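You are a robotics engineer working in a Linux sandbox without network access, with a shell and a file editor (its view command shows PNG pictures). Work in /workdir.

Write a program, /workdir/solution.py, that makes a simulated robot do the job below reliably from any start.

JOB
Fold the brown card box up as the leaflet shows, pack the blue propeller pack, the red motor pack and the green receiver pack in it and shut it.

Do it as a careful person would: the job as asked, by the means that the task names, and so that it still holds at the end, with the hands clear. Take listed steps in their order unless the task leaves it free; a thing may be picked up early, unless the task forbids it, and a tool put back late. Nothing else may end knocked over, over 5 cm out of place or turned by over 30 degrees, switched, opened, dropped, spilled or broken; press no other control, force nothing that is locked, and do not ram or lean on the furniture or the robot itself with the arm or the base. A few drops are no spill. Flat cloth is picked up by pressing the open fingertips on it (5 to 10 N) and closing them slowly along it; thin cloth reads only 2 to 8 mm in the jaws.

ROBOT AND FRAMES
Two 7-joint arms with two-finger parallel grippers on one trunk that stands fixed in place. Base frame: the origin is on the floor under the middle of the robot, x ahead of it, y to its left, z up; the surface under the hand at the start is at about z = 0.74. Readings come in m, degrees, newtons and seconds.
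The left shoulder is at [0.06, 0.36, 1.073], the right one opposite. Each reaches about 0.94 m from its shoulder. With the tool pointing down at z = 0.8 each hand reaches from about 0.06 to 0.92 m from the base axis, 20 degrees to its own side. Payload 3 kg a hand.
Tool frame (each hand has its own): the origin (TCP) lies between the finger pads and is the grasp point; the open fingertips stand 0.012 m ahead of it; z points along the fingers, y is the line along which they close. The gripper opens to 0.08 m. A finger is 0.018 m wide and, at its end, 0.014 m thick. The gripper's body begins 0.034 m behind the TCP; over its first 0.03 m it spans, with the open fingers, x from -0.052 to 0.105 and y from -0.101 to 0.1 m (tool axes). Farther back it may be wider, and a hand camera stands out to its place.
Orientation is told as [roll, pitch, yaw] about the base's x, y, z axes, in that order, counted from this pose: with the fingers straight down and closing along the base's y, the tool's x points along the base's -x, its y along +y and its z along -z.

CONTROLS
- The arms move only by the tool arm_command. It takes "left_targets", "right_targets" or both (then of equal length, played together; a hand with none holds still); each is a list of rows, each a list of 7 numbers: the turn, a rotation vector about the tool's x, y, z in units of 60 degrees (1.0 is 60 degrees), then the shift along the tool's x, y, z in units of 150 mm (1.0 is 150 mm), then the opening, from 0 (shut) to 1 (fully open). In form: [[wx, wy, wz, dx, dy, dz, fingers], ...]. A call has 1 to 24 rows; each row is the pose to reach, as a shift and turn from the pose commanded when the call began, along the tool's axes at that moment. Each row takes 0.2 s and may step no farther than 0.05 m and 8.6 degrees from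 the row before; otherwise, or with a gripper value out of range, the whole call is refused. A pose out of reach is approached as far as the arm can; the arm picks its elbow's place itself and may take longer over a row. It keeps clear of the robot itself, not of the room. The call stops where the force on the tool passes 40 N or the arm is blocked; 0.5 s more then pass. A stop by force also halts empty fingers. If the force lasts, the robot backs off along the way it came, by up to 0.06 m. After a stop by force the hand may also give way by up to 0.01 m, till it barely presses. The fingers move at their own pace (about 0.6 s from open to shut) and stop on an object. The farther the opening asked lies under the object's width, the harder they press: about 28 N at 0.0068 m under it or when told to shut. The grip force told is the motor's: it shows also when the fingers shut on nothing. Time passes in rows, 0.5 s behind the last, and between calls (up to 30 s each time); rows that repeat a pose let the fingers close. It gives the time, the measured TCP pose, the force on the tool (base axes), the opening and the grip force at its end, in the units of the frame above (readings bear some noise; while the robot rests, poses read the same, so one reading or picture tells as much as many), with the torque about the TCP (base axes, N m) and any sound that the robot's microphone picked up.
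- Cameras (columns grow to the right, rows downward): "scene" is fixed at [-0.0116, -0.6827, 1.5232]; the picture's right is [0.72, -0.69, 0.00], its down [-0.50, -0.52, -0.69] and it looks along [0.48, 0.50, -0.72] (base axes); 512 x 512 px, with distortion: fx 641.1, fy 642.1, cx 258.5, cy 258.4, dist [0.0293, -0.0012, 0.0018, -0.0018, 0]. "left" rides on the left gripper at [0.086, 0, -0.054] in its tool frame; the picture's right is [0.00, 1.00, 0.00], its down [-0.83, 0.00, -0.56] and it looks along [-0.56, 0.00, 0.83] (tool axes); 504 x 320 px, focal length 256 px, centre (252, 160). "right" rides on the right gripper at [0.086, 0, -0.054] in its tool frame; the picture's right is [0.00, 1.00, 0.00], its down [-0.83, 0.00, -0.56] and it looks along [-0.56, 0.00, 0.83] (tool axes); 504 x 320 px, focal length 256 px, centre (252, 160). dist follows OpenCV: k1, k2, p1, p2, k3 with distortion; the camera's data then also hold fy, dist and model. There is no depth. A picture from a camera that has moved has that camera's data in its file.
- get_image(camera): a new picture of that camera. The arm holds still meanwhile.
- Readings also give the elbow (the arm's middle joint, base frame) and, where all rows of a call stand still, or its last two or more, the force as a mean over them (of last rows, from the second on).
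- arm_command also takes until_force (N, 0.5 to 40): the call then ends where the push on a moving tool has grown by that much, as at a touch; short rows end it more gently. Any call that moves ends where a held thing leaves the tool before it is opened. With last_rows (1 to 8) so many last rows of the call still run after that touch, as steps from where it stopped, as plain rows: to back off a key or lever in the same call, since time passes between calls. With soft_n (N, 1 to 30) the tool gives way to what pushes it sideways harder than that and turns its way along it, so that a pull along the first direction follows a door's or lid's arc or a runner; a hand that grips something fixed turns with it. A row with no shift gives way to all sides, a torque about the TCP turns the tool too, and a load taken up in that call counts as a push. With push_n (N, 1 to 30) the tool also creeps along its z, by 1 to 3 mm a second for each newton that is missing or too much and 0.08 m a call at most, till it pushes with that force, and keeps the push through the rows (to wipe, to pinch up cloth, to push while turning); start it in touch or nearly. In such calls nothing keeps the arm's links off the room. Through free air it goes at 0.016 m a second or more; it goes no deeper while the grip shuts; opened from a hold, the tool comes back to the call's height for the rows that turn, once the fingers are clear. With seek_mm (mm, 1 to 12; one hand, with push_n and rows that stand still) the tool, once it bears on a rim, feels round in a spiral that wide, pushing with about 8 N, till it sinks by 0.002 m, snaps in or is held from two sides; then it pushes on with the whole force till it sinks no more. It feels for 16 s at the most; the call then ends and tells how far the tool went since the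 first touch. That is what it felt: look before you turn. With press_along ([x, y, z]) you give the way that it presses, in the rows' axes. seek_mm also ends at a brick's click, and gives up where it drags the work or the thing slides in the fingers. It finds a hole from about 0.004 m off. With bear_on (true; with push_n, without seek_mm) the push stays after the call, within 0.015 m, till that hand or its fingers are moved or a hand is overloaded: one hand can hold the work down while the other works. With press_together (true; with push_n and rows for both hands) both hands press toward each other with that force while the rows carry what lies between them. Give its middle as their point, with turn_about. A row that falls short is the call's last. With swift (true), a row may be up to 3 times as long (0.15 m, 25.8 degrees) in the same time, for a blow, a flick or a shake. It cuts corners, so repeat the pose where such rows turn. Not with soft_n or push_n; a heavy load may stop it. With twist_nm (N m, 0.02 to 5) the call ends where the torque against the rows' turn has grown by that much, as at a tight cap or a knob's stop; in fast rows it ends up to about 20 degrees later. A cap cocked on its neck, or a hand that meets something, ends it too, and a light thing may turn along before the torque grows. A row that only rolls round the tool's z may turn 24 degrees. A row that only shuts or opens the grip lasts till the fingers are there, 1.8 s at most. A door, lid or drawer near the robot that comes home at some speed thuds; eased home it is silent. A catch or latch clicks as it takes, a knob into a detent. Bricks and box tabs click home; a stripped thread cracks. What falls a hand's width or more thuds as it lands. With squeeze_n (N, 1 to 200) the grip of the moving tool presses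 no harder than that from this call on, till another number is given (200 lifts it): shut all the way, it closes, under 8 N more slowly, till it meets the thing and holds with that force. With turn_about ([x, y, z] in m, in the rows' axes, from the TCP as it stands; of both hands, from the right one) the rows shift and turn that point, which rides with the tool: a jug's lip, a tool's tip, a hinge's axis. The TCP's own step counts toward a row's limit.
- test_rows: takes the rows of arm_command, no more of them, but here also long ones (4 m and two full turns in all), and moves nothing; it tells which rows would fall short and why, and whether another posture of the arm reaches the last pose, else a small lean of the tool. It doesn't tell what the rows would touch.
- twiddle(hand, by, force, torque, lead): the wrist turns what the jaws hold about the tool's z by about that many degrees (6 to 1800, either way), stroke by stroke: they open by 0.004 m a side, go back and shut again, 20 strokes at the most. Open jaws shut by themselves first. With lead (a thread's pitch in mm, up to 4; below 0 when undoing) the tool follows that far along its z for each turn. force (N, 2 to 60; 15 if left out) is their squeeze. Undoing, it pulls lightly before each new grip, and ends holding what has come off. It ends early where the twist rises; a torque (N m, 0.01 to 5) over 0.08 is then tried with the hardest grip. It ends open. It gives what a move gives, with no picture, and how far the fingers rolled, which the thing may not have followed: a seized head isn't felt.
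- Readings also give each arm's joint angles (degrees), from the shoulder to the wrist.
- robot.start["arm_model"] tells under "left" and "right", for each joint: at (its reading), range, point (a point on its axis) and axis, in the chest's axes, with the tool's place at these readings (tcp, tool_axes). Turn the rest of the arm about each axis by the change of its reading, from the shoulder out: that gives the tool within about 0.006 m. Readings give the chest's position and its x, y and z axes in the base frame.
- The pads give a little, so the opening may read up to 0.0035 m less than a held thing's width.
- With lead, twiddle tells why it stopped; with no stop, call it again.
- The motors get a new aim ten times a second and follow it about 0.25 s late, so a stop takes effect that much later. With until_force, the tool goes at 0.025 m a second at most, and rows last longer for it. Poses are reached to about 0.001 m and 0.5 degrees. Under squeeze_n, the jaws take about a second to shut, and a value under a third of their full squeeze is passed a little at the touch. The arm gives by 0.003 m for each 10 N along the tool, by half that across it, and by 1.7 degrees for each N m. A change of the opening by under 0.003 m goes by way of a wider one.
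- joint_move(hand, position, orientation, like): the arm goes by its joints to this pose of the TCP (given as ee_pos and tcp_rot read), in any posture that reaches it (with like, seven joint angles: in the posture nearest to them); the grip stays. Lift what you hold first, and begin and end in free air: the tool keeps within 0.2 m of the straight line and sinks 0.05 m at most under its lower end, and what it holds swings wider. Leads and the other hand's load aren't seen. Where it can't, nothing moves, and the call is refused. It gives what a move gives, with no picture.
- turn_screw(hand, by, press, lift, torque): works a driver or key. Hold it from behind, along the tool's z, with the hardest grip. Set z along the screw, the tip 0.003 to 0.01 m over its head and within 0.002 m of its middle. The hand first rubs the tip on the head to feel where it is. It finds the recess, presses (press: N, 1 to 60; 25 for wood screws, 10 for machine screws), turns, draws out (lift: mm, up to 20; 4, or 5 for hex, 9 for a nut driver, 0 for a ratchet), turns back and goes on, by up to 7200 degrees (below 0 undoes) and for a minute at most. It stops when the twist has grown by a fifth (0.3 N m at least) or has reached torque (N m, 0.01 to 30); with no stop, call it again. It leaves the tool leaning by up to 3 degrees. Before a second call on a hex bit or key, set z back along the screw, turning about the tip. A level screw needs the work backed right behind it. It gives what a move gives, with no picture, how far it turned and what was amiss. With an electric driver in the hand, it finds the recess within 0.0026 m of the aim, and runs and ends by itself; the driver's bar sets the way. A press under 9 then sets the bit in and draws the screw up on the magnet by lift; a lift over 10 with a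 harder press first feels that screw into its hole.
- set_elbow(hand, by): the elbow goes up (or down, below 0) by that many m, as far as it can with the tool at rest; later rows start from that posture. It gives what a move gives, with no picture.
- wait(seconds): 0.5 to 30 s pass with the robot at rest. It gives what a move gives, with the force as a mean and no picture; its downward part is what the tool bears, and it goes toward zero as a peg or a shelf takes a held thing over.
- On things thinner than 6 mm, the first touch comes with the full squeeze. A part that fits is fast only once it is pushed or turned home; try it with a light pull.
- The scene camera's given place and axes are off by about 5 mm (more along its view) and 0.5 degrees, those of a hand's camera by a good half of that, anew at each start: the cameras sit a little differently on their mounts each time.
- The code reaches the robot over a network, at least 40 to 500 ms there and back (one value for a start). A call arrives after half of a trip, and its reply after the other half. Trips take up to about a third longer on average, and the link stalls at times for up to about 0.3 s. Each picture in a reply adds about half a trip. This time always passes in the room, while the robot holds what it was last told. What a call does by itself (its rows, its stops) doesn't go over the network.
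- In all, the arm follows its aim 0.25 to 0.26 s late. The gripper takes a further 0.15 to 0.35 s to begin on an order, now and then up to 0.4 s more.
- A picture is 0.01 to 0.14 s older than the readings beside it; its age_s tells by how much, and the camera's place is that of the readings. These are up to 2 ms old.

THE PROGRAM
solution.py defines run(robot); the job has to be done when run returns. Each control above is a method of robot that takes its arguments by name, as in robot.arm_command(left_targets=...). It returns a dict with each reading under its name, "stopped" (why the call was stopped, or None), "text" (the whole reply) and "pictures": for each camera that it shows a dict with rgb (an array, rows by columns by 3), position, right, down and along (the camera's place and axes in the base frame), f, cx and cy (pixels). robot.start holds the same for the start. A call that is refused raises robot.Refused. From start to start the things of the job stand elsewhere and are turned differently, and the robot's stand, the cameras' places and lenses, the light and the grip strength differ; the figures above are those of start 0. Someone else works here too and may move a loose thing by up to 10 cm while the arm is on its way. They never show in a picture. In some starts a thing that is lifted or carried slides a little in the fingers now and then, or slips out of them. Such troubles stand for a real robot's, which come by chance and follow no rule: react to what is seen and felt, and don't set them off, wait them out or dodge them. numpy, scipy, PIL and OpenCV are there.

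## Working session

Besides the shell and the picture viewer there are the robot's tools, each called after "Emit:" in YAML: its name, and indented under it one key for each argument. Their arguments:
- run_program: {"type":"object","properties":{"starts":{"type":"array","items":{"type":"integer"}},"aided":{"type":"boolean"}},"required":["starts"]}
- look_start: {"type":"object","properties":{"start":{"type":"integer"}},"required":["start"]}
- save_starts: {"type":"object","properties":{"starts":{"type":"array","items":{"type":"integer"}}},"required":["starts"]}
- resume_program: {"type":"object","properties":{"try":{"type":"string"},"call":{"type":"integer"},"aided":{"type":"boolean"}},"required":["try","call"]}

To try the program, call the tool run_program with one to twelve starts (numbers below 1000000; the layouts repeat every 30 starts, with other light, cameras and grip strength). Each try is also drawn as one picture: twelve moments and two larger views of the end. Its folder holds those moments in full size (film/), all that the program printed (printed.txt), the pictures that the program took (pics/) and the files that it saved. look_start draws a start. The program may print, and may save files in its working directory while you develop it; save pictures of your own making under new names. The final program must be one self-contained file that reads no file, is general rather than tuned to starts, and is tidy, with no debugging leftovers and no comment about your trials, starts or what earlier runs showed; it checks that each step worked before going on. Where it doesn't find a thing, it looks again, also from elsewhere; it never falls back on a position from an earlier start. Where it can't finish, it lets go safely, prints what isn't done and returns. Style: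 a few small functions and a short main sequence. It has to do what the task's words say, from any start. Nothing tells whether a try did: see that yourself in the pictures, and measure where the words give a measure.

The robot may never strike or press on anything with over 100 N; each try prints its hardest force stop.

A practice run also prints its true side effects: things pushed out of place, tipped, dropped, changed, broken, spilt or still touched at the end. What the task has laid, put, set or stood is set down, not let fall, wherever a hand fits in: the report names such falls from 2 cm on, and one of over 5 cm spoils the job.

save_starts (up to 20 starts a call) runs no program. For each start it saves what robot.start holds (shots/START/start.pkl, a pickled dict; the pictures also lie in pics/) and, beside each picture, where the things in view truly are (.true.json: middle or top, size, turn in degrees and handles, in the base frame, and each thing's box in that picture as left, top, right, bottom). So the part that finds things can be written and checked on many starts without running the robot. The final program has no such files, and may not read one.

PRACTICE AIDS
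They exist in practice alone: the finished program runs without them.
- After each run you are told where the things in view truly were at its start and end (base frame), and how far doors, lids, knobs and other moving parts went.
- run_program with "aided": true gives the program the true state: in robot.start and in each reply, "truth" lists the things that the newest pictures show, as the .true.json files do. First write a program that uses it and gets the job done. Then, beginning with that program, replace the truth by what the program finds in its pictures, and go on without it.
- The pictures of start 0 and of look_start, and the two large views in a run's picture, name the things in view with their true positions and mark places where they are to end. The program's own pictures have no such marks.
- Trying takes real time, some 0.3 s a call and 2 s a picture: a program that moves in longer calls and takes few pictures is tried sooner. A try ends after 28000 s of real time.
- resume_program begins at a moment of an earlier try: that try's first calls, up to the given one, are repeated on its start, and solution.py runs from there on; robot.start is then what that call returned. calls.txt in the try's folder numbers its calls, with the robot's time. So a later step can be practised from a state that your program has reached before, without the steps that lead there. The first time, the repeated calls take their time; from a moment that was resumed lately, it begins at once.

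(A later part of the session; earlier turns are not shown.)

```bash
cd /workdir; cat src/vision.py; cat src/debug.py; cat mk.sh; ls dev; cat dev/l.sh dev/g.sh dev/tr.sh dev/q.sh
```

```text
# ---------------------------------------------------------------- the box's shape

Panel = namedtuple("Panel", "parent pivot axis corners")


def mirrored(*half):
    return [*half, *[(-x, y) for x, y in half[::-1]]]


def cut_out():
    """The blank's panels as they lie flat, each with the crease that joins it to its parent."""
    def along(parent, y, *half):
        return Panel(parent, vec(0, y, CARD / 2), vec(np.sign(y), 0, 0), vec(*mirrored(*half)))

    lid, flap, top = -WALL_Y - WALL, -WALL_Y - WALL - LID, WALL_Y + WALL
    panels = {"base": along(None, 0, (SIDE_X, -WALL_Y), (SIDE_X, WALL_Y)),
              "front wall": along("base", WALL_Y, (72, WALL_Y), (72, top)),
              "wall top": along("front wall", top, (69, top), (69, INNER_Y)),
              "inner wall": along("wall top", INNER_Y, (69, INNER_Y), (66, 193.6), (56, 193.6), (56, 196.6), (23, 196.6), (23, 193.6)),
              "back wall": along("base", -WALL_Y, (SIDE_X, -WALL_Y), (SIDE_X, lid)),
              "lid": along("back wall", lid, (68.4, lid), (68.4, flap)),
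              "flap": along("lid", flap, (62.8, flap), (51, flap - FLAP))}
    wing = vec((WING_X, -144.5), (75, -147), (85, -153), (97, -168), (110.2, -191), (110.2, -277.8), (WING_X, -295))
    ear = vec((74.2, EAR_Y), (74.2, 142.5), (111, 142.5), (121, 122.5), (121, EAR_Y))
    wall = vec((SIDE_X, -84), (SIDE_X, 84), (SIDE_X + WALL, 84), (SIDE_X + WALL, -84))
    for side, name in SIDES:
        panels[f"{name} side"] = Panel("base", vec(side * SIDE_X, 0, CARD / 2), vec(0, -side, 0), wall * (side, 1))
        panels[f"{name} wing"] = Panel("lid", vec(side * WING_X, 0, CARD / 2), vec(0, -side, 0), wing * (side, 1))
        for end, part in ENDS:
            panels[f"{name} {part} ear"] = Panel(f"{name} side", vec(0, end * EAR_Y, CARD / 2), vec(end, 0, 0), ear * (side, end))
    return panels


PANELS = cut_out()
FOLDS = list(PANELS)[1:]


def placed(shape):
    """Each panel's axes and origin in the base frame, for a shape told as x, y, yaw and the angles of the folds."""
    places = {"base": (turn("z", shape[2]), vec(*shape[:2], TABLE))}
    bends = Rotation.from_rotvec([np.radians(angle) * PANELS[name].axis for name, angle in zip(FOLDS, shape[3:])]).as_matrix()
    for name, bend in zip(FOLDS, bends):
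        (axes, origin), pivot = places[PANELS[name].parent], PANELS[name].pivot
        places[name] = axes @ bend, origin + axes @ (pivot - bend @ pivot)
    return [np.array(part) for part in zip(*places.values())]


def rims():
    """Points along the panels' edges, each with its panel's number, its edge's way and the way out of the panel."""
    found = []
    for number, panel in enumerate(PANELS.values()):
        wound = np.sign(cv2.contourArea(np.float32(panel.corners), True))
        for start, end in zip(panel.corners, np.roll(panel.corners, -1, axis=0)):
            count, way = int(np.linalg.norm(end - start) / 5), (end - start) / np.linalg.norm(end - start)
            found += [(number, (*start + (end - start) * (k + 0.5) / count, CARD / 2), (*way, 0), (wound * way[1], -wound * way[0], 0))
                      for k in range(count if count > 1 else 0)]
    return [np.array(part) for part in zip(*found)]


def carried(places, panels, points):
    """Where points of the flat blank are once their panels are so placed."""
    return np.einsum("nij,nj->ni", places[0][panels], points) + places[1][panels]


RIM_PANEL, RIM_POINT, RIM_WAY, RIM_OUT = rims()
FACES = [(number, np.c_[panel.corners, np.full(len(panel.corners), z)]) for number, panel in enumerate(PANELS.values()) for z in (0, CARD)]
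CORNER, CORNER_PANEL = np.vstack([face for _, face in FACES]), np.concatenate([[number] * len(face) for number, face in FACES])
FACE_ENDS = np.cumsum([len(face) for _, face in FACES])[:-1]


# ---------------------------------------------------------------- seeing

Pack = namedtuple("Pack", "name size berth channel purity")
PACKS = (Pack("green receiver pack", (58, 34, 17), (-27, 28), 1, 0.2), Pack("red motor pack", (44, 40, 20), (33, 28), 0, 0.5),
         Pack("blue propeller pack", (84, 34, 18), (0, -39), 2, 0.27))
CREEPING = "far side", "near side", "back wall", "flap"
FINGER_ROWS, FLAT, MOUNT_SPREAD = 215, np.zeros(len(FOLDS)), vec(3, 3, 6, 0.3, 0.3, 0.3, 0.4)


def over_table(tan, brightness, brown):
    """How much redder each pixel is than the table at the same brightness, and how much redder card is."""
    levels, smooth = np.int32(20 * brightness), cv2.blur(tan, (5, 5))[brown]
    table, span = np.full(120, np.percentile(smooth, 6) + 0.01), 0.06
    for _ in range(5):
        above = smooth - table[levels[brown]]
        card = above > span / 2
        span = np.clip((above @ card + 0.06) / (card.sum() + 1) - above @ ~card / ((~card).sum() + 1), 0.045, 0.08)
        total, count = (gaussian_filter1d(np.bincount(levels[brown], part, 120), 1.5) for part in (above - span * card, np.ones(len(card))))
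        table += total / (count + 5)
    return tan - table[levels], span


class View:
    """A hand camera's picture.  Card is told from the table by its redder tan; `card` is 1 on it and 0 off it."""

    def __init__(self, camera, picture, error):
        self.camera, self.rgb, self.focal = camera, np.asarray(picture["rgb"]), picture["f"]
        self.centre = vec(picture["cx"], picture["cy"]) - 0.5
        self.told = 1000 * vec(*picture["position"]), vec(picture["right"], picture["down"], picture["along"]).T
        self.mount(error)
        red, green, blue = np.log(cv2.GaussianBlur(np.float32(self.rgb) + 2, (0, 0), 0.8)).transpose(2, 0, 1)
        warmth, tan = green - blue, red - 1.3 * green + 0.3 * blue
        warmth -= np.percentile(warmth, 70)
        brown = (np.abs(warmth) < 0.1) & (np.abs(tan - np.median(tan[np.abs(warmth) < 0.1])) < 0.12) & (self.rgb[..., 0] < 250)
        tan, span = over_table(tan, green, cv2.erode(np.uint8(brown), np.ones((9, 9))) > 0)
        self.warm = np.clip(0.5 + (warmth + 0.14) / 0.12, 0, 1)
        self.card = np.clip(tan / span, 0, 1) * self.warm
        hidden = (np.abs(tan) > 0.22) | (self.warm < 0.5) & (np.arange(len(tan)) > FINGER_ROWS)[:, None]
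        self.seen = 1 - cv2.dilate(cv2.medianBlur(np.float32(hidden), 3), np.ones((5, 5)))
        self.votes = ((self.card - 0.5) * self.seen)[::2, ::2].copy()

    def mount(self, error):
        """Corrects the camera's place by a shift and a turn in its own axes."""
        place, axes = self.told
        self.place, self.axes = place + axes @ error[:3], axes @ Rotation.from_rotvec(np.radians(error[3:6])).as_matrix()

    def pixels(self, points):
        local = (points - self.place) @ self.axes
        return self.centre + self.focal * local[..., :2] / np.maximum(local[..., 2:], 20)

    def on_plane(self, pixels, height):
        rays = np.c_[(pixels - self.centre) / self.focal, np.ones(len(pixels))] @ self.axes.T
        return (self.place + rays * (TABLE + height - self.place[2]) / rays[:, 2:])[:, :2]

    def silhouette(self, places, scale=1):
        mask = np.zeros(self.card[::scale, ::scale].shape, np.uint8)
        for corners in np.split(np.int32(16 / scale * self.pixels(carried(places, CORNER_PANEL, CORNER)) + 0.5), FACE_ENDS):
            cv2.fillPoly(mask, [corners], 1, shift=4)
        return mask


def sample(picture, pixels):
    return cv2.remap(np.float32(picture), np.float32(pixels), None, cv2.INTER_LINEAR)


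def agreement(views, shape):
    """How much more card than other things the shape covers in the pictures."""
    places = placed(shape)
    return sum(view.votes[view.silhouette(places, 2) > 0].sum() for view in views)


def edges(view, shape, reach):
    """Pairs the points on the shape's silhouette with the card's edge in the picture; also tells how many there were to pair."""
    places = placed(shape)
    eye = np.einsum("nji,nj->ni", places[0][RIM_PANEL], view.place - carried(places, RIM_PANEL, RIM_POINT))
    points = RIM_POINT - np.outer(np.sign((eye * RIM_OUT).sum(axis=1) * eye[:, 2]), (0, 0, CARD / 2))
    at, ahead = (view.pixels(carried(places, RIM_PANEL, points + shift)) for shift in (0, RIM_WAY))
    way = (ahead - at) / np.maximum(np.linalg.norm(ahead - at, axis=1, keepdims=True), 1e-6)
    across, steps = way[:, ::-1] * (1, -1), np.arange(-reach - 3, reach + 3.1, 0.5)
    mask = sample(view.silhouette(places), at[:, None] + across[:, None] * vec(-5, -2.2, 2.2, 5)[:, None]) > 0.5
    flip = mask[:, :2].all(axis=1) * 1.0 * ~mask[:, 2:].any(axis=1) - mask[:, 2:].all(axis=1) * 1.0 * ~mask[:, :2].any(axis=1)
    out = across * flip[:, None]
    line = at[:, None] + out[:, None] * steps[:, None]
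    profile = gaussian_filter1d(np.mean([sample(view.card, line + k * way[:, None]) for k in (-1.5, 0, 1.5)], axis=0), 1.5, axis=1)
    fall = profile[:, :-10] - profile[:, 10:]
    best, rows = fall[:, 1:-1].argmax(axis=1) + 1, np.arange(len(at))
    weights = np.maximum(fall - 0.6 * fall[rows, best, None], 0) * (np.abs(np.arange(fall.shape[1]) - best[:, None]) < 6) + 1e-9
    found = at + out * (weights @ steps[5:-5] / weights.sum(axis=1))[:, None]
    visible = (flip != 0) & (sample(view.seen, line[:, 4:-4]).min(axis=1) > 0.9)
    kept = visible & (fall[rows, best] > 0.33)
    return RIM_PANEL[kept], points[kept], found[kept], out[kept], visible.sum()


def refine(views, shape, mounts, fold_spread, mount_spread=0 * MOUNT_SPREAD):
    """Fits the shape, and the cameras' mounts if they have any spread, to the card's edges.

    Returns both, and the part of the silhouette that lies on an edge.
    """
    scale = np.r_[20, 20, 10, fold_spread, np.tile(mount_spread, len(HANDS))]
    start, free = np.r_[shape, mounts.ravel()], np.flatnonzero(scale)

    def unpack(change):
        values = start.copy()
        values[free] += change * scale[free]
        for view in views:
            view.mount(values[len(shape):].reshape(mounts.shape)[HANDS.index(view.camera)])
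        return values[:len(shape)], values[len(shape):].reshape(mounts.shape)

    def misses(change):
        shape, mounts = unpack(change)
        places = placed(shape)
        return np.concatenate([((view.pixels(carried(places, panels, points)) - found) * out).sum(axis=1) + mounts[HANDS.index(view.camera), 6]
                               for view, (panels, points, found, out, _) in zip(views, pairs)])

    change = np.zeros(len(free))
    for reach, slack in ((8, 3), (4, 1.5), (3, 0.8), (2, 0.6)):
        pairs = [edges(view, unpack(change)[0], reach) for view in views]
        for _ in range(2):
            miss = misses(change)
            slopes = np.stack([(misses(change + 0.01 * unit) - miss) / 0.01 for unit in np.eye(len(free))], axis=1)
            weighted = slopes.T / (1 + (miss / slack) ** 2) / 2
            change -= np.linalg.solve(weighted @ slopes + np.eye(len(free)), weighted @ miss + change)
    return *unpack(change), np.sum(np.abs(misses(change)) < 1.5) / max(40, sum(pair[-1] for pair in pairs))


def climb(score, start, steps, halvings):
    """Changes one value at a time by ever smaller steps as long as the score grows."""
    best, top = start, score(start)
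    for part in 0.5 ** np.arange(halvings):
        moved = True
        while moved:
            moved = False
            for index, sign in product(np.flatnonzero(steps), (1, -1)):
                trial = best + sign * part * steps * (np.arange(len(best)) == index)
                if (value := score(trial)) > top:
                    best, top, moved = trial, value, True
    return best


def find_shape(views, guesses, loose):
    """The shape near one of the guesses that covers the card best, with a liking for the first; only `loose` folds may change."""
    def score(guess, shape):
        return agreement(views, shape) - 0.4 * np.abs(shape - guess)[3:].sum() - 1e6 * (shape[3:].min() < -6)

    found = []
    for guess in guesses:
        moved = climb(partial(score, guess), guess, np.r_[24, 24, 6, FLAT], 3)
        found.append(climb(partial(score, guess), moved, np.r_[4, 4, 1, 16 * loose], 4))
    return max(found, key=partial(score, guesses[0]))


def search(views, shape, reach):
    """The likeliest few places of the box round about the given one."""
    shifts = np.arange(-reach, reach + 1, 45)
    places = [shape + np.r_[x, y, yaw, 0 * shape[3:]] for x, y, yaw in product(shifts, shifts, (-30, -15, 0, 15, 30))]
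    return sorted(places, key=partial(agreement, views))[-3:]


def find_leaflet(views):
    """The middle of the leaflet's foot, where the table meets white paper along a straight line."""
    grid = np.dstack(np.broadcast_arrays(*np.meshgrid(np.arange(440, 800, 1.5), np.arange(-600, 300, 3)), TABLE + CARD))
    edge = 0
    for view in views:
        grey = sample(1 - view.warm, view.pixels(grid))
        warm = sample(view.warm, view.pixels(grid))
        edge = np.maximum(edge, np.roll(warm, 2, axis=1) * np.roll(grey, -2, axis=1))
    length = cv2.GaussianBlur(cv2.blur(edge, (1, int(LEAFLET / 3)), borderType=cv2.BORDER_CONSTANT), (0, 0), 1.5)
    return Frame(*grid[np.unravel_index(length.argmax(), length.shape)][:2], 0) if length.max() > 0.3 else None


def pack_spots(view, pack):
    """The places where a blob of the pack's colour stands on a footprint of its size, each with its misfit."""
    rgb = cv2.GaussianBlur(np.float32(view.rgb), (0, 0), 0.6) + 4
    own, others = rgb[..., pack.channel], np.delete(rgb, pack.channel, axis=2).max(axis=2)
    mask = cv2.morphologyEx(np.uint8(1 - others / own > pack.purity), cv2.MORPH_CLOSE, np.ones((5, 5)))
    for blob in cv2.findContours(mask, cv2.RETR_EXTERNAL, cv2.CHAIN_APPROX_SIMPLE)[0]:
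        hull = cv2.convexHull(blob)[:, 0]
        if cv2.contourArea(hull) < 120 or hull.min() < 1 or (hull.max(axis=0) + 2 > mask.shape[::-1]).any():
            continue
        length, width, height = pack.size
        for size, doubt in ((pack.size, 0), ((length, height, width), 2)):
            area, foot = cv2.intersectConvexConvex(*[np.float32(view.on_plane(hull, z)) for z in (1, size[2] + 1)])
            if area > 100:
                (x, y), sides, yaw = cv2.minAreaRect(foot)
                spot = Frame(x, y, yaw + 90 * (sides[1] > sides[0]), size=size)
                yield np.abs(np.sort(sides)[::-1] + 2 - size[:2]).max() + doubt + 20 * max(0, 0.85 - area / np.prod(sides)), spot


class Eyes:
    """Keeps track of the box, its folds, the packs and the leaflet with the two hand cameras."""

    def __init__(self, arms):
        self.arms, self.mounts, self.packs, self.leaflet = arms, np.zeros((len(HANDS), len(MOUNT_SPREAD))), {}, None
        self.believe(np.r_[450, -120, 0, FLAT])

    def believe(self, shape):
        self.shape, self.box = shape, Frame(*shape[:3])
        self.box.fold = dict(zip(FOLDS, shape[3:]))

    def views(self, cameras=HANDS):
        return [View(camera, self.arms.look(camera), self.mounts[HANDS.index(camera)]) for camera in cameras]

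    def find_things(self, views):
        """Finds the flat blank, the leaflet and the packs, sets the cameras' mounts right, and tells whether all views agree."""
        rough = find_shape(views, search(views, self.shape, 180), FLAT)
        shape, mounts, fit = refine(views, rough, np.zeros_like(self.mounts), FLAT, MOUNT_SPREAD)
        self.leaflet = find_leaflet(views)
        if fit < 0.85 or not self.leaflet:
            return False
        self.mounts = mounts
        self.believe(shape)
        self.see_packs(views)
        return True

    def see_box(self, expect, cameras=HANDS):
        """Looks at the box after a step that was to bring the folds in `expect` to those angles, and tells whether it was found."""
        views = self.views(cameras)
        worked = np.array([name in expect for name in FOLDS])
        spread = 3 * (worked | np.isin(FOLDS, CREEPING) & (self.shape[3:] > 25))
        guesses = [np.r_[self.shape[:3], list({**self.box.fold, **expect}.values())], self.shape]
        shape, _, fit = refine(views, find_shape(views, guesses, worked), self.mounts, spread)
        if fit < 0.7:
            guesses = [shape, *search(views, guesses[0], 135), *search(views, guesses[1], 135)]
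            shape, _, fit = refine(views, find_shape(views, guesses, FLAT + 1), self.mounts, FLAT + 3)
        if fit > 0.6:
            self.believe(np.r_[shape[:3], np.maximum(shape[3:], 0)])
            self.see_packs(views)
        return fit > 0.6

    def see_packs(self, views):
        """Notes where the packs are that these views show whole, and returns those packs."""
        seen = {}
        for pack in PACKS:
            misfit, spot = min((found for view in views for found in pack_spots(view, pack)), key=lambda found: found[0], default=(99, None))
            if misfit < 5.5:
                seen[pack] = spot
        self.packs.update(seen)
        return seen

    def see_pack(self, pack):
        return pack in self.see_packs(self.views(["left"]))

# ================= practice layer
import sys,builtins
def print(*a): builtins.print(*a,file=sys.stdout if "mock" in sys.argv[0] else open("log.txt","a"))
np.set_printoptions(precision=1,suppress=True,linewidth=220)
class Spy:
    def __init__(s,robot):
        s.r=robot; s.Refused=robot.Refused; s.start=robot.start; s.truth={}; s.lately=set(); s.fresh=set(); s.n=0; s.eyes=None; s.last=robot.start; s.quiet=False; s.take(robot.start)
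    def take(s,rep):
        if 'left_ee_pos' in rep: s.last=rep
        t=rep.get('truth')
        if t:
            if isinstance(t,dict): t=t.get('things',t)
            s.fresh={rename(x['name'].replace('brown card box ','')) for x in t}; s.lately|=s.fresh
            for x in t: s.truth[rename(x['name'].replace('brown card box ',''))]=x
        return rep
    def __getattr__(s,name):
        f=getattr(s.r,name)
        def call(**kw):
            rep=s.take(f(**kw)); s.n+=1
            if not s.quiet: s.show(name,kw,rep)
            return rep
        return call
    def ang(s): return ' '.join(ab(k)+'=%.0f'%v['now'] for k,v in s.truth.items() if 'now' in v and abs(v['now'])>0.9 and k in s.fresh and 'switch' not in k and not ('ear' in k.split()[-1] and 87<v['now']<93)) if s.truth else ''
    def show(s,name,kw,rep):
        fr=sys._getframe(2)
        while fr.f_code.co_name in('move','go','look','both','each','play','views','<lambda>','<dictcomp>','<listcomp>'): fr=fr.f_back
        B=s.eyes.box if s.eyes else Frame(0,0,0); r=s.last; o=f"[{s.n}] {fr.f_code.co_name}:{fr.f_lineno}"
        open('joints.txt','a').write(repr((s.n,r['left_joint angles'],r['right_joint angles'],'meet the other' in rep['text'],'leant' in rep['text']))+'\n')
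        if name=='get_image':
            import json
            open('views.jsonl','a').write(json.dumps(dict(n=s.n,cam=kw['camera'],truth=rep.get('truth'),tag=getattr(s,'tag',None),hands={k:r[k] for k in r if k.endswith(('ee_pos','tcp_rot','gripper_width'))}))+'\n'); return
        for h in HANDS:
            R=turn('xyz',r[h+'_tcp_rot'])@DOWN; p=1000*vec(*r[h+'_ee_pos'])+12*R[:,2]; f=B.axes.T@vec(*r.get(h+'_mean force',r[h+'_ft_force']))
            if h+'_targets' in kw or kw.get('hand')==h: o+=f" {h[0].upper()}{B.local(p)} g{1000*r[h+'_gripper_width']:.1f}/{r[h+'_gripper_force']:.0f} F{np.round(f).astype(int)}"
            elif np.linalg.norm(f)>2.5: o+=f" {h[0]}F{np.round(f).astype(int)}"
        if 'brown card box' in s.truth:
            t=s.truth['brown card box']; o+=f" b{np.round(B.local(1000*vec(*t['centre']))-(0,0,1.5)).astype(int)}{(t['yaw']-B.yaw)%360-180:.0f}"+(f" t{t['tilt']}" if t['tilt'] else '')
        extra=[l for l in rep['text'].split('\n') if not l.startswith(('left_','right_','chest','clock','stops so far','left joints','right joints'))]
        print(o,s.ang(),[e[:160] for e in extra if e] or '')
    def true_pose(s):
        T={k:s.truth[k] for k in s.lately}
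        M={'brown card box':(0,0),'far side':(71.5,0),'near side':(-71.5,0),'front wall':(0,86.5),'back wall':(0,-86.5)}
        if abs(T.get('back wall',{'now':9})['now'])<3: M['lid']=(0,-137.5)
        if abs(T.get('front wall',{'now':9})['now'])<3: M['wall top']=(0,137.5)
        k=[n for n in M if n in T]
        if len(k)<3: return np.full(3,np.nan)
        A=np.array([complex(*M[n]) for n in k]); B=1000*np.array([complex(*T[n].get('pivot',T[n]['centre'])[:2]) for n in k])
        a=np.angle(np.sum((B-B.mean())*np.conj(A-A.mean()))); c=B.mean()-A.mean()*np.exp(1j*a)
        return np.array([c.real,c.imag,np.degrees(a)])
def rename(k): return k.replace('left','far').replace('right','near').replace('lid wing','wing').replace('lid flap','flap')
def ab(k): return ''.join(w[0] for w in k.replace('front wall','F W').split())
_refine,_Eyes,_run=refine,Eyes,run
FITS=[]
def refine(*a):
    r=_refine(*a); FITS.append(round(r[2],2)); return r
class Eyes(_Eyes):
    def __init__(s,arms): super().__init__(arms); s.spy=arms.robot; s.spy.eyes=s; s.spy.tag=('cal',{})
    def note(s,what,ok,expect={}):
        P=s.spy; T={k:P.truth[k] for k in P.lately}
        o=[f"{ab(k)}{a:.0f}"+(f"/{T[k]['now']:.0f}" if k in T else '') for k,a in s.box.fold.items() if k in expect or k in T and abs(T[k]['now']-a)>6]
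        o+=[f"{p.name[0].upper()}{np.round(s.box.local(f.origin)[:2]).astype(int)}"+(f"!{e}" if p.name in T and np.abs(e:=f.origin[:2]-1000*vec(*T[p.name]['centre'][:2])).max()>3 else '')+('T' if f.size!=p.size else '') for p,f in s.packs.items()]
        print(f'SEE[{P.n}]',what,ok,*FITS,s.shape[:3],'err',s.shape[:3]-P.true_pose(),*o); FITS.clear(); P.lately=set()
        open('state.txt','a').write(repr((P.n,s.shape.round(2).tolist(),s.mounts.round(3).tolist(),s.leaflet and s.leaflet.origin[:2].tolist(),{p.name:(*f.origin[:2].tolist(),float(f.yaw),f.size) for p,f in s.packs.items()}))+'\n')
        return ok
    def views(s,*a): s.spy.lately=set(); return super().views(*a)
    def find_things(s,v): return s.note('find',super().find_things(v))
    def see_box(s,e,*a): s.spy.tag=('box',e); return s.note('box',super().see_box(e,*a),e)
    def see_pack(s,p): s.spy.tag=('pack',p.name); return s.note(p.name.split()[0],super().see_pack(p))
def run(robot): _run(Spy(robot))
def resumed(robot,state):
    arms=Arms(Spy(robot)); eyes=Eyes(arms); _,shape,mounts,leaf,packs=state
    eyes.believe(np.array(shape)); eyes.mounts=np.array(mounts); eyes.leaflet=Frame(*leaf,0); eyes.packs={p:Frame(*packs[p.name]) for p in PACKS}
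    return arms,eyes
#!/bin/bash
cd /workdir/src; cat motion.py fold.py vision.py main.py debug.py "$@" > ../solution.py; python3 -m py_compile ../solution.py && echo built
data.py
e1.py
e10.py
e11.py
e12.py
e13.py
e14.py
e15.py
e16.py
e17.py
e18.py
e19.py
e2.py
e20.py
e21.py
e22.py
e23.py
e24.py
e3.py
e4.py
e5.py
e6.py
e7.py
e8.py
e9.py
g.sh
kin.py
l.sh
lay.py
lib.py
lib2.py
lib3.py
mk.sh
mock.py
mont.py
o.sh
out.sh
q.sh
res.py
s1.py
s2.py
s3.py
scanshow.py
short.py
tr.sh
v1.py
v2.py
v3.py
v4.py
v5.py
v6.py
v7.py
v8.py
v9.py
vis.py
# run start from to
sed -n "$3,$4p" /workdir/runs/$1_start$2/log.txt | sed -E 's/  +/ /g; s/\[ /[/g; s/ \]/]/g; s/ (rfe|lfe|rs|ls|rbe|lbe|fw)=(88|89|9[0-4])//g' | cut -c1-${5:-220}
# run start pattern [width]
grep -E "$3" /workdir/runs/$1_start$2/log.txt | sed -E 's/  +/ /g; s/\[ /[/g; s/ \]/]/g' | cut -c1-${4:-180}
# troubles of a run
for d in /workdir/runs/$1_*; do echo "== $(basename $d)"; grep -n "^While\|^Not done\|^The \|Error" $d/log.txt | sed 's/While trying to //' | cut -c1-${2:-170}; grep -A12 Traceback $d/printed.txt | tail -4; done
cat $(ls -d /workdir/runs/* | tail -${2:-1} | head -1)/log.txt | sed -E 's/  +/ /g; s/\[ /[/g; s/ \]/]/g; s/ (rfe|lfe|lbe|rbe)=(88|89|9[0-4])//g' | cut -c1-${1:-200}
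```

```bash
cd /workdir; bash dev/g.sh 102 13 '^SEE|^While' 200 | head -24; echo; bash dev/l.sh 102 9 268 335 210
```

```text
SEE[3] find True 1.0 [396.3 -156.4 -7.3] err [0.2 1.6 0.1] G[115 216] R[-4 254] B[-97 248]
SEE[9] find True 0.99 [396.5 -157.8 -7.3] err [0.5 0.3 0.1] G[114 215] R[-4 253] B[-97 246]
SEE[11] red True [396.5 -157.8 -7.3] err [0.5 0.2 0.1] G[113 215] R[-4 252] B[-97 246]
SEE[20] red True [396.5 -157.8 -7.3] err [0.5 0.2 0.1] G[115 216] R[178 244] B[-97 246]
SEE[23] box True 1.0 [396.1 -158. -7.3] err [0.1 0.1 0.1] G[115 216] R[179 244] B[-97 247]
SEE[25] blue True [396.1 -158. -7.3] err [0.1 0. 0.2] G[115 216] R[179 244] B[-96 247]
SEE[34] blue True [396.1 -158. -7.3] err [0.1 0. 0.2] G[115 216] R[179 244] B[121 289]
SEE[37] box True 1.0 [396.4 -157.9 -7.4] err [0.4 0.1 0.1] G[115 216] R[178 244] B[121 289]
SEE[43] box True 0.94 [373.8 -163. -0.8] err [0.5 -0. 0.1] G[161 206] R[228 228] B[175 278]
SEE[50] box True 0.99 [380.5 -94. -2.] err [0.1 -0.2 0.4] G[153 141] R[219 163] B[165 213]
SEE[56] box True 0.93 [367.3 -94.4 -0.] err [0.5 0.1 0.1] G[171 136] R[237 156] B[185 207]
SEE[77] box True 0.88 [363.8 -95.9 -0.6] err [0.5 -0.2 0.] fs22/21 G[173 139] R[239 160] B[187 211]
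SEE[98] box False 0.56 0.1 [363.8 -95.9 -0.6] err [-3.3 -0.5 0.6] ns0 G[173 139] R[239 160] B[187 211]
SEE[101] box False 0.55 0.12 [363.8 -95.9 -0.6] err [-3.3 -0.5 0.6] ns0 G[173 139] R[239 160] B[187 211]
SEE[104] box True 0.68 0.67 [367.6 -95.2 -0.9] err [0.5 0.2 0.3] ns14 G[167 140] R[233 161] B[182 211]
SEE[114] box False 0.59 0.09 [367.6 -95.2 -0.9] err [1.5 0.1 -0.2] fs16/61 G[167 140] R[233 161] B[182 211]
SEE[117] box False 0.57 0.13 [367.6 -95.2 -0.9] err [1.5 0.1 -0.2] fs16/61 G[167 140] R[233 161] B[182 211]
SEE[120] box True 0.62 0.63 [366.6 -95.2 -0.7] err [0.5 0.2 0.] fs61/61 G[168 139] R[234 160] B[184 210]
SEE[129] box True 0.89 [366. -95.4 -0.8] err [-0.2 -0.4 0.] ns65 nbe71/0 G[169 140] R[234 161] B[184 211]
SEE[139] box True 0.87 [366.3 -95.8 -0.9] err [0.1 -0.4 0.] nfe90/90 nbe71/0 G[168 140] R[234 162] B[183 212]
While trying to fold the far front ear to 90 degrees: a move was stopped: stopped in row 5 (right hand): the force on the tool passed its limit at 45 N (the readings are from after the stop); the comm
SEE[148] box True 0.87 [366.4 -97. -1.] err [-0. -0.4 0.1] ffe7/0 nbe71/0 G[168 142] R[234 163] B[183 213]
SEE[158] box True 0.88 [366.6 -97.1 -1.] err [0.2 -0.5 0.] ffe90/91 nbe71/0 G[168 142] R[233 163] B[183 213]
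SEE[166] box True 0.88 [366.4 -97. -1.] err [0.4 -0.5 0.2] fbe93/91 nbe71/0 G[168 142] R[234 163] B[183 213]

[292] pin:209 R[0.1 -330.8 5.9] g69.5/0 F[-6 2 29] b[0 -1 0]0 fs=92 wt=81 nbe=76 ns=91 nw=20 
[293] crease:290 L[-91.2 -215.6 8.8] g50.1/0 F[0 0 0] rF[-7 2 28] b[0 -1 0]0 fs=92 iw=98 nbe=76 ns=91 nw=20 
[294] crease:292 L[-42.1 -215.6 34.7] g50.4/1 F[-5 1 1] rF[-4 2 30] b[3 -1 0]0 fs=92 iw=98 nbe=76 ns=91 nw=89 
[295] crease:292 L[-10.2 -216.1 9.5] g50.3/0 F[-1 0 5] rF[-4 2 28] b[3 -1 0]0 fs=92 iw=98 nbe=76 ns=91 nw=172 
[296] crease:293 L[-55.6 -214.6 69.3] g49.9/0 F[-1 0 0] rF[-4 1 28] b[3 -1 0]0 fs=91 iw=98 nbe=76 ns=91 nw=90 
[297] travel:194 L[19.1 99.8 171.5] g80.0/0 F[0 1 0] R[20.4 -189.3 168.5] g79.9/0 F[0 0 0] b[3 -1 0]0 fs=91 iw=98 wt=81 FW=90 nbe=76 nw=90 
SEE[299] box True 0.91 [472. -102.4 -1.5] err [0.1 0.2 -0.2] nw91/90 nbe98/76 G[84 189] R[228 120] B[188 178]
[300] travel:194 L[-1.5 77.1 89.7] g80.0/0 F[0 -1 0] R[67.8 -261.5 90.6] g40.0/0 F[0 0 0] b[0 -1 0]0 fs=91 iw=98 wt=81 FW=90 ns=91 nw=90 
[301] pin:206 L[1.1 74.6 58.7] g79.8/0 F[-4 0 20] b[0 -1 0]0 fs=91 iw=98 wt=81 FW=90 ns=91 nw=90 
[302] pin:209 L[1.1 74.2 58.2] g79.8/0 F[-5 1 25] b[0 -1 -1]0 fs=91 iw=90 wt=89 FW=90 ns=91 nw=90 
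[303] lift_lid:422 lF[-4 0 25] R[68.3 -263.4 16.2] g40.0/0 F[0 -1 -1] b[0 -1 -1]0 fs=91 iw=88 wt=91 FW=90 ns=91 nw=90 
[304] grip:127 lF[-3 0 25] R[67.9 -263.2 16.1] g2.9/12 F[0 0 1] b[0 -1 -1]0 fs=91 iw=88 wt=91 FW=90 ns=91 nw=90 
[305] lift_lid:425 lF[0 0 22] R[67.8 -241.3 87.5] g2.9/12 F[0 2 0] b[1 -4 3]0 t2 fs=91 iw=85 l=26 wt=94 FW=90 ns=90 nw=90 
[306] lift_lid:425 lF[-1 -1 23] R[67.4 -247.1 76.2] g2.9/12 F[2 1 -1] b[1 -4 2]-1 t2 fs=91 iw=85 l=23 wt=94 FW=90 ns=90 nw=90 
[307] grip:127 lF[-1 -2 23] R[67.4 -247.4 75.5] g29.7/0 F[0 0 0] b[1 -4 2]0 t2 fs=91 iw=85 l=15 wt=94 FW=90 ns=90 nw=90 
[308] lift_lid:427 lF[-1 -2 22] R[67.9 -220.9 147.5] g29.7/0 F[0 -1 0] b[1 -4 2]0 t1 fs=91 iw=85 l=15 wt=94 FW=90 ns=90 
[309] travel:194 L[13. 100.5 215.9] g80.0/0 F[0 0 0] R[20. -189.7 216.1] g79.8/0 F[1 0 0] b[0 -2 0]0 fs=91 iw=85 l=12 wt=94 FW=90 nw=90 
SEE[311] box True 0.94 [472.6 -104.1 -1.5] err [0.4 0.2 -0.3] wt85/94 iw95/85 bw9 l0/12 G[83 191] R[227 122] B[188 180]
[312] travel:194 L[0.7 75.6 140.9] g80.0/0 F[0 0 0] R[30.1 -366.9 140.4] g56.0/0 F[0 0 0] b[-1 0 0]1 fs=91 iw=85 l=12 wt=94 FW=90 ns=90 
[313] pin:206 L[0.5 74.1 58.8] g79.9/0 F[-2 0 16] b[0 0 0]1 fs=91 iw=85 wt=94 FW=90 nbe=77 ns=90 
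[314] pin:209 L[0.5 73.8 58.6] g79.9/0 F[-4 -1 27] b[0 0 0]1 fs=91 iw=85 wt=94 FW=90 nbe=77 ns=90 
[315] raise_back:441 lF[-4 0 27] R[30.3 -316.9 28.8] g56.0/0 F[0 1 0] b[0 0 0]1 fs=91 iw=85 l=13 wt=95 FW=90 ns=90 nw=90 
[316] raise_back:442 lF[-3 0 27] R[30.1 -229.7 176.4] g5.3/0 F[-1 0 0] b[0 0 0]1 fs=91 iw=84 l=48 wt=95 FW=90 ns=90 nw=90 f=1 
[317] raise_back:442 lF[-4 1 27] R[30.4 -230.5 178.6] g5.3/0 F[0 0 -1] b[0 0 1]1 t1 fs=91 iw=84 l=47 wt=95 FW=90 ns=90 nw=90 f=1 
[318] raise_back:443 lF[-3 11 28] R[31.1 -53.6 229.3] g6.7/19 F[1 -3 1] b[1 -3 16]1 t11 fs=91 iw=85 l=90 wt=94 FW=90 ns=90 nw=90 f=-11 
[319] raise_back:444 lF[0 0 3] R[31.4 -63.8 228.3] g5.6/0 F[0 0 -1] b[-13 97 7]5 t5 bw=5 fs=91 iw=85 wt=94 FW=90 nbe=80 ns=90 ['stopped in row 3 (right hand): the held thing left the tool; the commanded pose is
[320] raise_back:444 L[0.9 76.9 47.8] g79.9/0 F[1 0 1] R[29.2 -249.8 138.1] g5.5/0 F[0 0 1] b[-13 95 0]5 fs=91 iw=85 wt=94 FW=90 nbe=80 ns=90 
[321] raise_back:444 L[0.9 76.9 47.8] g79.9/0 F[0 0 0] R[29.9 -260.5 119.] g5.5/0 F[0 0 0] b[-13 95 0]5 fs=91 iw=85 wt=94 FW=90 nbe=80 ns=90 
[322] raise_back:445 R[30.9 -188.1 199.3] g5.5/0 F[0 0 0] b[-13 95 0]5 fs=91 iw=85 wt=94 FW=90 nbe=80 ns=90 
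[323] raise_back:446 R[32.1 -267.2 134.5] g49.5/0 F[0 0 0] b[-13 95 0]5 fs=91 iw=85 wt=94 FW=90 nbe=80 ns=90 
[324] raise_back:447 R[29.9 -269.5 196.5] g49.5/0 F[0 1 0] b[-13 95 0]5 fs=91 iw=85 wt=94 FW=90 nbe=80 ns=90 
[325] travel:194 L[11.8 102.7 216.3] g79.9/0 F[0 0 1] R[17.9 -187.4 213.6] g79.7/0 F[0 1 0] b[-13 95 0]5 fs=91 iw=85 l=36 wt=94 FW=90 ns=90 nw=90 
SEE[327] box True 0.85 [462.4 -8.4 2.5] err [0.5 0.5 0.] wt85/94 iw95/85 bw23 l0/36 f38/-0 G[106 100] R[241 10] B[206 71]
[328] travel:194 L[0.6 76.2 138.1] g79.9/0 F[0 0 0] R[30.5 -339.2 167.7] g55.7/0 F[0 0 0] b[0 -1 0]0 fs=91 iw=85 l=36 wt=94 FW=90 ns=90 
[329] pin:206 L[-0.8 75.7 58.7] g80.0/1 F[-2 1 19] b[0 -1 0]0 fs=91 iw=85 wt=94 FW=90 nbe=80 ns=90 
[330] pin:209 L[-0.8 75.5 58.6] g80.0/0 F[-1 2 29] b[0 -1 0]0 fs=91 iw=85 wt=94 FW=90 nbe=80 ns=90 
[331] pin:209 L[-0.8 75.4 58.6] g80.0/0 F[-5 2 27] b[0 -1 0]0 fs=91 iw=85 wt=94 FW=90 nbe=80 ns=90 
[332] raise_back:441 lF[-4 2 25] R[28. -289.8 100.1] g55.7/0 F[-1 0 0] b[0 -1 0]0 fs=91 iw=85 l=36 wt=94 FW=90 ns=90 nw=90 
[333] raise_back:442 lF[-4 2 27] R[30.6 -211.3 182.3] g5.9/1 F[0 0 0] b[0 -1 0]-1 fs=91 iw=85 l=62 wt=94 FW=90 ns=90 nw=90 
[334] raise_back:443 lF[-4 1 27] R[30.2 -50.5 227.] g5.8/0 F[0 0 0] b[0 -1 0]-1 fs=91 iw=85 wt=94 FW=90 nbe=80 ns=90 
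[335] raise_back:444 lF[-3 1 27] R[31.2 -262.8 118.6] g5.8/0 F[0 0 -1] b[0 -1 0]-1 fs=91 iw=85 l=37 wt=94 FW=90 ns=90 nw=90 
[336] raise_back:444 lF[-3 1 26] R[31.3 -262.8 118.8] g5.8/0 F[0 0 0] b[0 -1 0]-1 fs=91 iw=85 l=37 wt=94 FW=90 ns=90 nw=90 
[337] raise_back:445 lF[-3 1 27] R[30.2 -187.2 198.7] g5.8/0 F[1 0 -1] b[0 -1 0]-1 fs=91 iw=85 l=37 wt=94 FW=90 ns=90 nw=90 
[338] raise_back:446 lF[-3 1 27] R[31.2 -264.4 132.8] g49.5/0 F[0 0 0] b[0 -1 0]-1 fs=91 iw=85 l=37 wt=94 FW=90 ns=90 nw=90 
[339] raise_back:447 lF[-2 1 25] R[30. -267.8 195.9] g49.5/0 F[-1 1 0] b[0 -1 0]-1 fs=91 iw=85 l=37 wt=94 FW=90 ns=90 
[340] travel:194 L[28.8 98. 216.2] g79.9/0 F[0 0 0] R[15.8 -191. 215.7] g79.8/0 F[0 0 0] b[1 -1 0]-1 fs=91 iw=85 l=37 wt=94 FW=90 nw=90 
SEE[342] box True 0.81 [462.3 -8.8 2.4] err [-0.6 0.4 -0.1] wt85/94 iw95/85 bw24 l0/37 f40/-1 G[106 100] R[241 11] B[206 71]
[343] travel:194 L[0. 74.3 140.8] g79.9/0 F[1 -1 0] R[30.5 -336. 172.2] g55.8/0 F[1 0 0] b[1 0 0]-0 fs=91 iw=85 l=37 wt=94 FW=90 ns=90 
[344] pin:206 L[-0.6 76.7 58.7] g79.5/0 F[-3 1 26] b[1 0 0]-0 fs=91 iw=85 wt=94 FW=90 nbe=80 ns=90 
[345] raise_back:441 lF[-3 0 26] R[28.7 -283.4 100.2] g55.8/0 F[-1 0 0] b[1 0 0]-0 fs=91 iw=85 l=37 wt=94 FW=90 ns=90 nw=89 
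[346] raise_back:442 lF[-3 1 25] R[29.5 -211.5 184.3] g5.9/0 F[0 0 0] b[1 0 0]-0 fs=91 iw=85 l=63 wt=94 FW=90 ns=90 nw=89 
[347] raise_back:443 lF[-3 0 25] R[31.7 -53.9 226.6] g5.9/0 F[0 0 0] b[1 0 0]-0 fs=91 iw=85 wt=94 FW=90 nbe=80 ns=90 
[348] raise_back:444 lF[-3 0 25] R[28.1 -263.1 119.3] g5.9/0 F[1 1 0] b[1 0 0]-0 fs=91 iw=85 l=37 wt=94 FW=90 ns=90 nw=89 
[349] raise_back:444 lF[-2 1 25] R[30.6 -262.1 119.5] g5.9/0 F[0 0 0] b[1 0 0]-0 fs=91 iw=85 l=37 wt=94 FW=90 ns=90 nw=89 
[350] raise_back:445 lF[-2 0 24] R[28.3 -185.6 200.] g5.9/0 F[0 0 0] b[1 0 0]-0 fs=91 iw=85 l=37 wt=94 FW=90 ns=90 nw=89 
[351] raise_back:446 lF[-2 1 25] R[30.8 -265.9 133.] g50.0/0 F[0 0 0] b[1 0 0]-0 fs=91 iw=85 l=37 wt=94 FW=90 ns=90 nw=89 
[352] raise_back:447 lF[-2 0 25] R[30. -269.4 195.1] g50.0/0 F[1 -1 0] b[1 0 0]-0 fs=91 iw=85 l=37 wt=94 FW=90 ns=90 
[353] travel:194 L[28.6 98. 214.6] g80.0/0 F[0 1 0] R[19.1 -191.8 216.9] g79.8/0 F[0 0 1] b[1 0 0]-0 fs=91 iw=85 l=37 wt=94 FW=90 nw=89 
SEE[355] box True 0.85 [462.8 -8.9 2.3] err [-0. 0.3 -0.2] wt85/94 iw95/85 bw24 l0/37 f40/-1 G[105 101] R[241 11] B[205 72]
[356] let_go:1030 L[27.9 98.1 214.6] g80.0/0 F[0 0 0] b[0 0 0]-0 fs=91 iw=85 l=37 wt=94 FW=90 nw=89 
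[357] let_go:1030 R[19. -191.8 216.8] g79.8/0 F[0 0 0] b[0 0 0]-0 fs=91 iw=85 l=37 wt=94 FW=90 nw=89 
[358] run:1095 L[28. 98.1 214.6] g80.0/0 F[0 0 0] R[19. -191.8 216.8] g79.8/0 F[0 0 0] b[0 0 0]-0 fs=91 iw=85 l=37 wt=94 FW=90 nw=89 
The job is not finished: could not fold the back wall to 33 degrees
```

```bash
cd /workdir; bash dev/l.sh 102 15 270 310 330; ls runs/102_start15 runs/102_start15/film; tail -1 runs/102_start15/state.txt
```

```text
[298] pin:206 L[0.8 75.8 58.8] g80.1/0 F[1 0 36] b[0 -2 0]-0 fs=90 FW=90 ns=90 fbe=87 wt=93 iw=86 nbe=87 
[299] pin:209 L[0.8 75.8 58.9] g80.1/0 F[1 0 24] b[0 -2 0]-0 fs=90 FW=90 ns=90 fbe=87 wt=93 iw=86 nbe=87 
[300] raise_back:441 lF[1 1 23] R[29.2 -316.3 36.6] g55.8/0 F[1 0 0] b[0 -2 0]-0 fs=90 FW=90 ns=90 wt=93 iw=86 l=-2 nw=89 
[301] raise_back:442 lF[1 1 23] R[30.7 -229.7 179.8] g5.8/0 F[1 -1 -1] b[0 -1 0]-0 t1 fs=90 FW=90 ns=90 wt=93 iw=86 l=9 nw=89 
[302] raise_back:442 lF[1 1 23] R[30.7 -229.7 179.7] g5.8/0 F[0 0 0] b[0 -1 0]-0 t1 fs=90 FW=90 ns=90 wt=93 iw=86 l=9 nw=89 
[303] raise_back:443 lF[1 1 25] R[29.1 -53.5 226.2] g6.2/1 F[1 0 0] b[0 -2 0]-0 t1 fs=90 FW=90 ns=90 wt=93 iw=86 l=10 nw=89 f=-3 
[304] raise_back:444 lF[1 0 24] R[31.3 -263.1 120.5] g6.5/3 F[1 -4 3] b[0 -2 0]-0 fs=90 FW=90 ns=90 wt=93 iw=86 l=6 nw=88 f=95 
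[305] raise_back:444 lF[0 0 24] R[31.3 -263. 120.6] g6.5/3 F[1 -5 4] b[0 -2 0]-0 fs=90 FW=90 ns=90 wt=93 iw=86 l=6 nw=88 f=95 
[306] raise_back:445 lF[0 0 22] R[29.9 -186.8 199.9] g5.8/0 F[0 -1 2] b[0 -2 0]-0 fs=90 FW=90 ns=90 wt=93 iw=86 l=3 nw=88 f=51 
[307] raise_back:446 lF[0 1 23] R[31. -264.7 134.2] g50.1/0 F[0 0 0] b[0 -2 0]-0 fs=90 FW=90 ns=90 wt=93 iw=86 nw=88 f=49 
[308] raise_back:447 lF[1 0 23] R[30.4 -268.3 197.6] g50.1/0 F[-1 0 -1] b[0 -2 0]-0 fs=90 FW=90 ns=90 wt=93 iw=86 nw=88 f=49 
[309] travel:194 L[9.8 99.1 214.9] g80.1/0 F[0 -1 0] R[19.3 -188.6 214.9] g80.1/0 F[0 0 0] b[0 -2 0]-0 FW=90 bw=32 wt=93 iw=86 nw=88 f=49 
SEE[311] box True 0.91 [373.4 15.6 -1.8] err [-0.6 1.3 0.1] wt85/93 iw95/86 bw32/32 f50/49 G[229 3] R[117 79] B[187 53]
[312] stow:907 R[41. -348.7 214.3] g80.1/0 F[0 0 0] b[1 -2 -1]-0 fs=90 FW=90 ns=90 wt=93 iw=86 nw=88 f=49 
[313] pick:862 L[230.3 3.2 75.4] g80.1/0 F[-1 0 0] b[1 -2 -1]-0 fs=90 FW=90 bw=32 wt=93 iw=86 nw=88 f=49 
SEE[314] green True [373.4 15.6 -1.8] err [-0.5 1.3 0.1] wt85/93 iw95/86 G[229 2] R[117 79] B[187 53]
[315] pick:871 L[231. 1.5 29.4] g51.9/0 F[0 0 0] b[1 -2 -1]-0 fs=90 FW=90 bw=32 wt=93 iw=86 nw=88 f=49 
[316] pick:872 L[229.2 2.6 18.1] g51.9/0 F[1 0 2] b[1 -2 -1]-0 fs=90 FW=90 bw=32 wt=93 iw=86 nw=88 f=49 ["stopped in row 5 (left hand): the force on the tool changed by as much as was asked; the commanded pose now lies on the row's line, as far along as the tool got"]
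While trying to pack the green receiver pack: the fingers met something on their way round the green receiver pack
[317] let_go:1030 L[229.1 2.5 18.2] g65.9/0 F[0 0 1] b[1 -2 -1]-0 fs=90 FW=90 bw=32 wt=93 iw=86 nw=88 f=49 
[318] let_go:1030 R[40.8 -348.5 213.9] g80.1/0 F[0 0 0] b[1 -2 -1]-0 fs=90 FW=90 bw=32 wt=93 iw=86 nw=88 f=49 
[319] travel:194 L[226.5 5.8 175.3] g65.9/0 F[0 0 -1] R[40.8 -348.9 213.8] g80.1/0 F[1 0 1] b[1 -2 -1]-0 fs=90 FW=90 wt=93 iw=86 nw=88 f=49 ['the left wrist leant on something, up to 59 N', 'stopped in row 7 (left hand): the arm was blocked; the commanded pose is now the measured one']
While standing back: a move was stopped: stopped in row 7 (left hand): the arm was blocked; the commanded pose is now the measured one
[320] travel:194 L[221.9 9.8 176.5] g79.8/0 F[0 1 0] R[41.2 -348.4 219.3] g80.1/0 F[0 -1 0] b[1 -2 -1]-0 fs=90 FW=90 wt=93 iw=86 nw=88 f=49 ['the left wrist leant on something, up to 42 N', 'hardest press of base, trunk or arm so far: 42 N', 'stopped in row 3 (left hand): the arm was blocked (hand on something outside); the comm
While standing back: a move was stopped: stopped in row 3 (left hand): the arm was blocked (hand on something outside); the commanded pose is now the measured one
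[321] travel:194 L[215.4 13.6 178.7] g79.8/0 F[1 0 0] R[40.9 -349.2 222.5] g80.1/0 F[-2 0 0] b[1 -2 -1]-0 fs=90 FW=90 wt=93 iw=86 nw=88 f=49 ['the left wrist leant on something, up to 46 N', 'hardest press of base, trunk or arm so far: 42 N', 'stopped in row 4 (left hand): the arm was blocked; the commanded pose is now the measu
While standing back: a move was stopped: stopped in row 4 (left hand): the arm was blocked; the commanded pose is now the measured one
[322] travel:194 L[211. 16.5 179.7] g79.8/0 F[0 -1 0] R[40.6 -348.5 228.4] g80.1/0 F[-1 2 0] b[1 -2 -1]-0 fs=90 FW=90 wt=93 iw=86 nw=88 f=49 ['the left wrist leant on something, up to 42 N', 'hardest press of base, trunk or arm so far: 42 N', 'stopped in row 3 (left hand): the arm was blocked (hand on something outside); the com
While standing back: a move was stopped: stopped in row 3 (left hand): the arm was blocked (hand on something outside); the commanded pose is now the measured one
[323] let_go:1030 L[211. 16.6 179.7] g79.8/0 F[0 1 0] b[1 -2 -1]-0 fs=90 FW=90 wt=93 iw=86 nw=88 f=49 ['the left wrist leant on something, up to 13 N', 'hardest press of base, trunk or arm so far: 42 N']
[324] let_go:1030 R[40.7 -348.9 228.5] g80.1/0 F[0 0 0] b[1 -2 -1]-0 fs=90 FW=90 wt=93 iw=86 nw=88 f=49 ['the left wrist leant on something, up to 13 N', 'hardest press of base, trunk or arm so far: 42 N']
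[325] run:1095 L[211. 16.6 179.7] g79.8/0 F[0 0 0] R[40.7 -348.9 228.5] g80.1/0 F[0 0 0] b[1 -2 -1]-0 fs=90 FW=90 wt=93 iw=86 nw=88 f=49 ['the left wrist leant on something, up to 13 N', 'hardest press of base, trunk or arm so far: 42 N']
The job is not finished: the box was not found
runs/102_start15:
calls.txt
film
film.png
joints.txt
log.txt
pics
printed.txt
solution.py
state.txt
views.jsonl

runs/102_start15/film:
00_0s.png
01_28s.png
02_64s.png
03_91s.png
04_118s.png
05_153s.png
06_218s.png
07_279s.png
08_349s.png
09_440s.png
10_605s.png
11_711s.png
(314, [373.36, 15.65, -1.84, 87.43, 84.86, 95.0, 31.64, 0.0, 49.66, 90.0, 90.58, 90.0, 91.67, 90.55, 89.41, 90.01, 91.93], [[1.359, -1.911, -6.503, 0.182, 0.037, -0.132, -0.605], [0.167, -1.749, 8.369, 0.126, -0.249, -0.12, -0.663]], [552.5, -267.0], {'green receiver pack': (602.69482421875, 10.377412796020508, 90.43433678150177, (58, 34, 17)), 'red motor pack': (492.4684143066406, 90.9156494140625, 90.29204988479614, (44, 40, 20)), 'blue propeller pack': (562.3861694335938, 62.426795959472656, 90.31010961532593, (84, 34, 18))})
```

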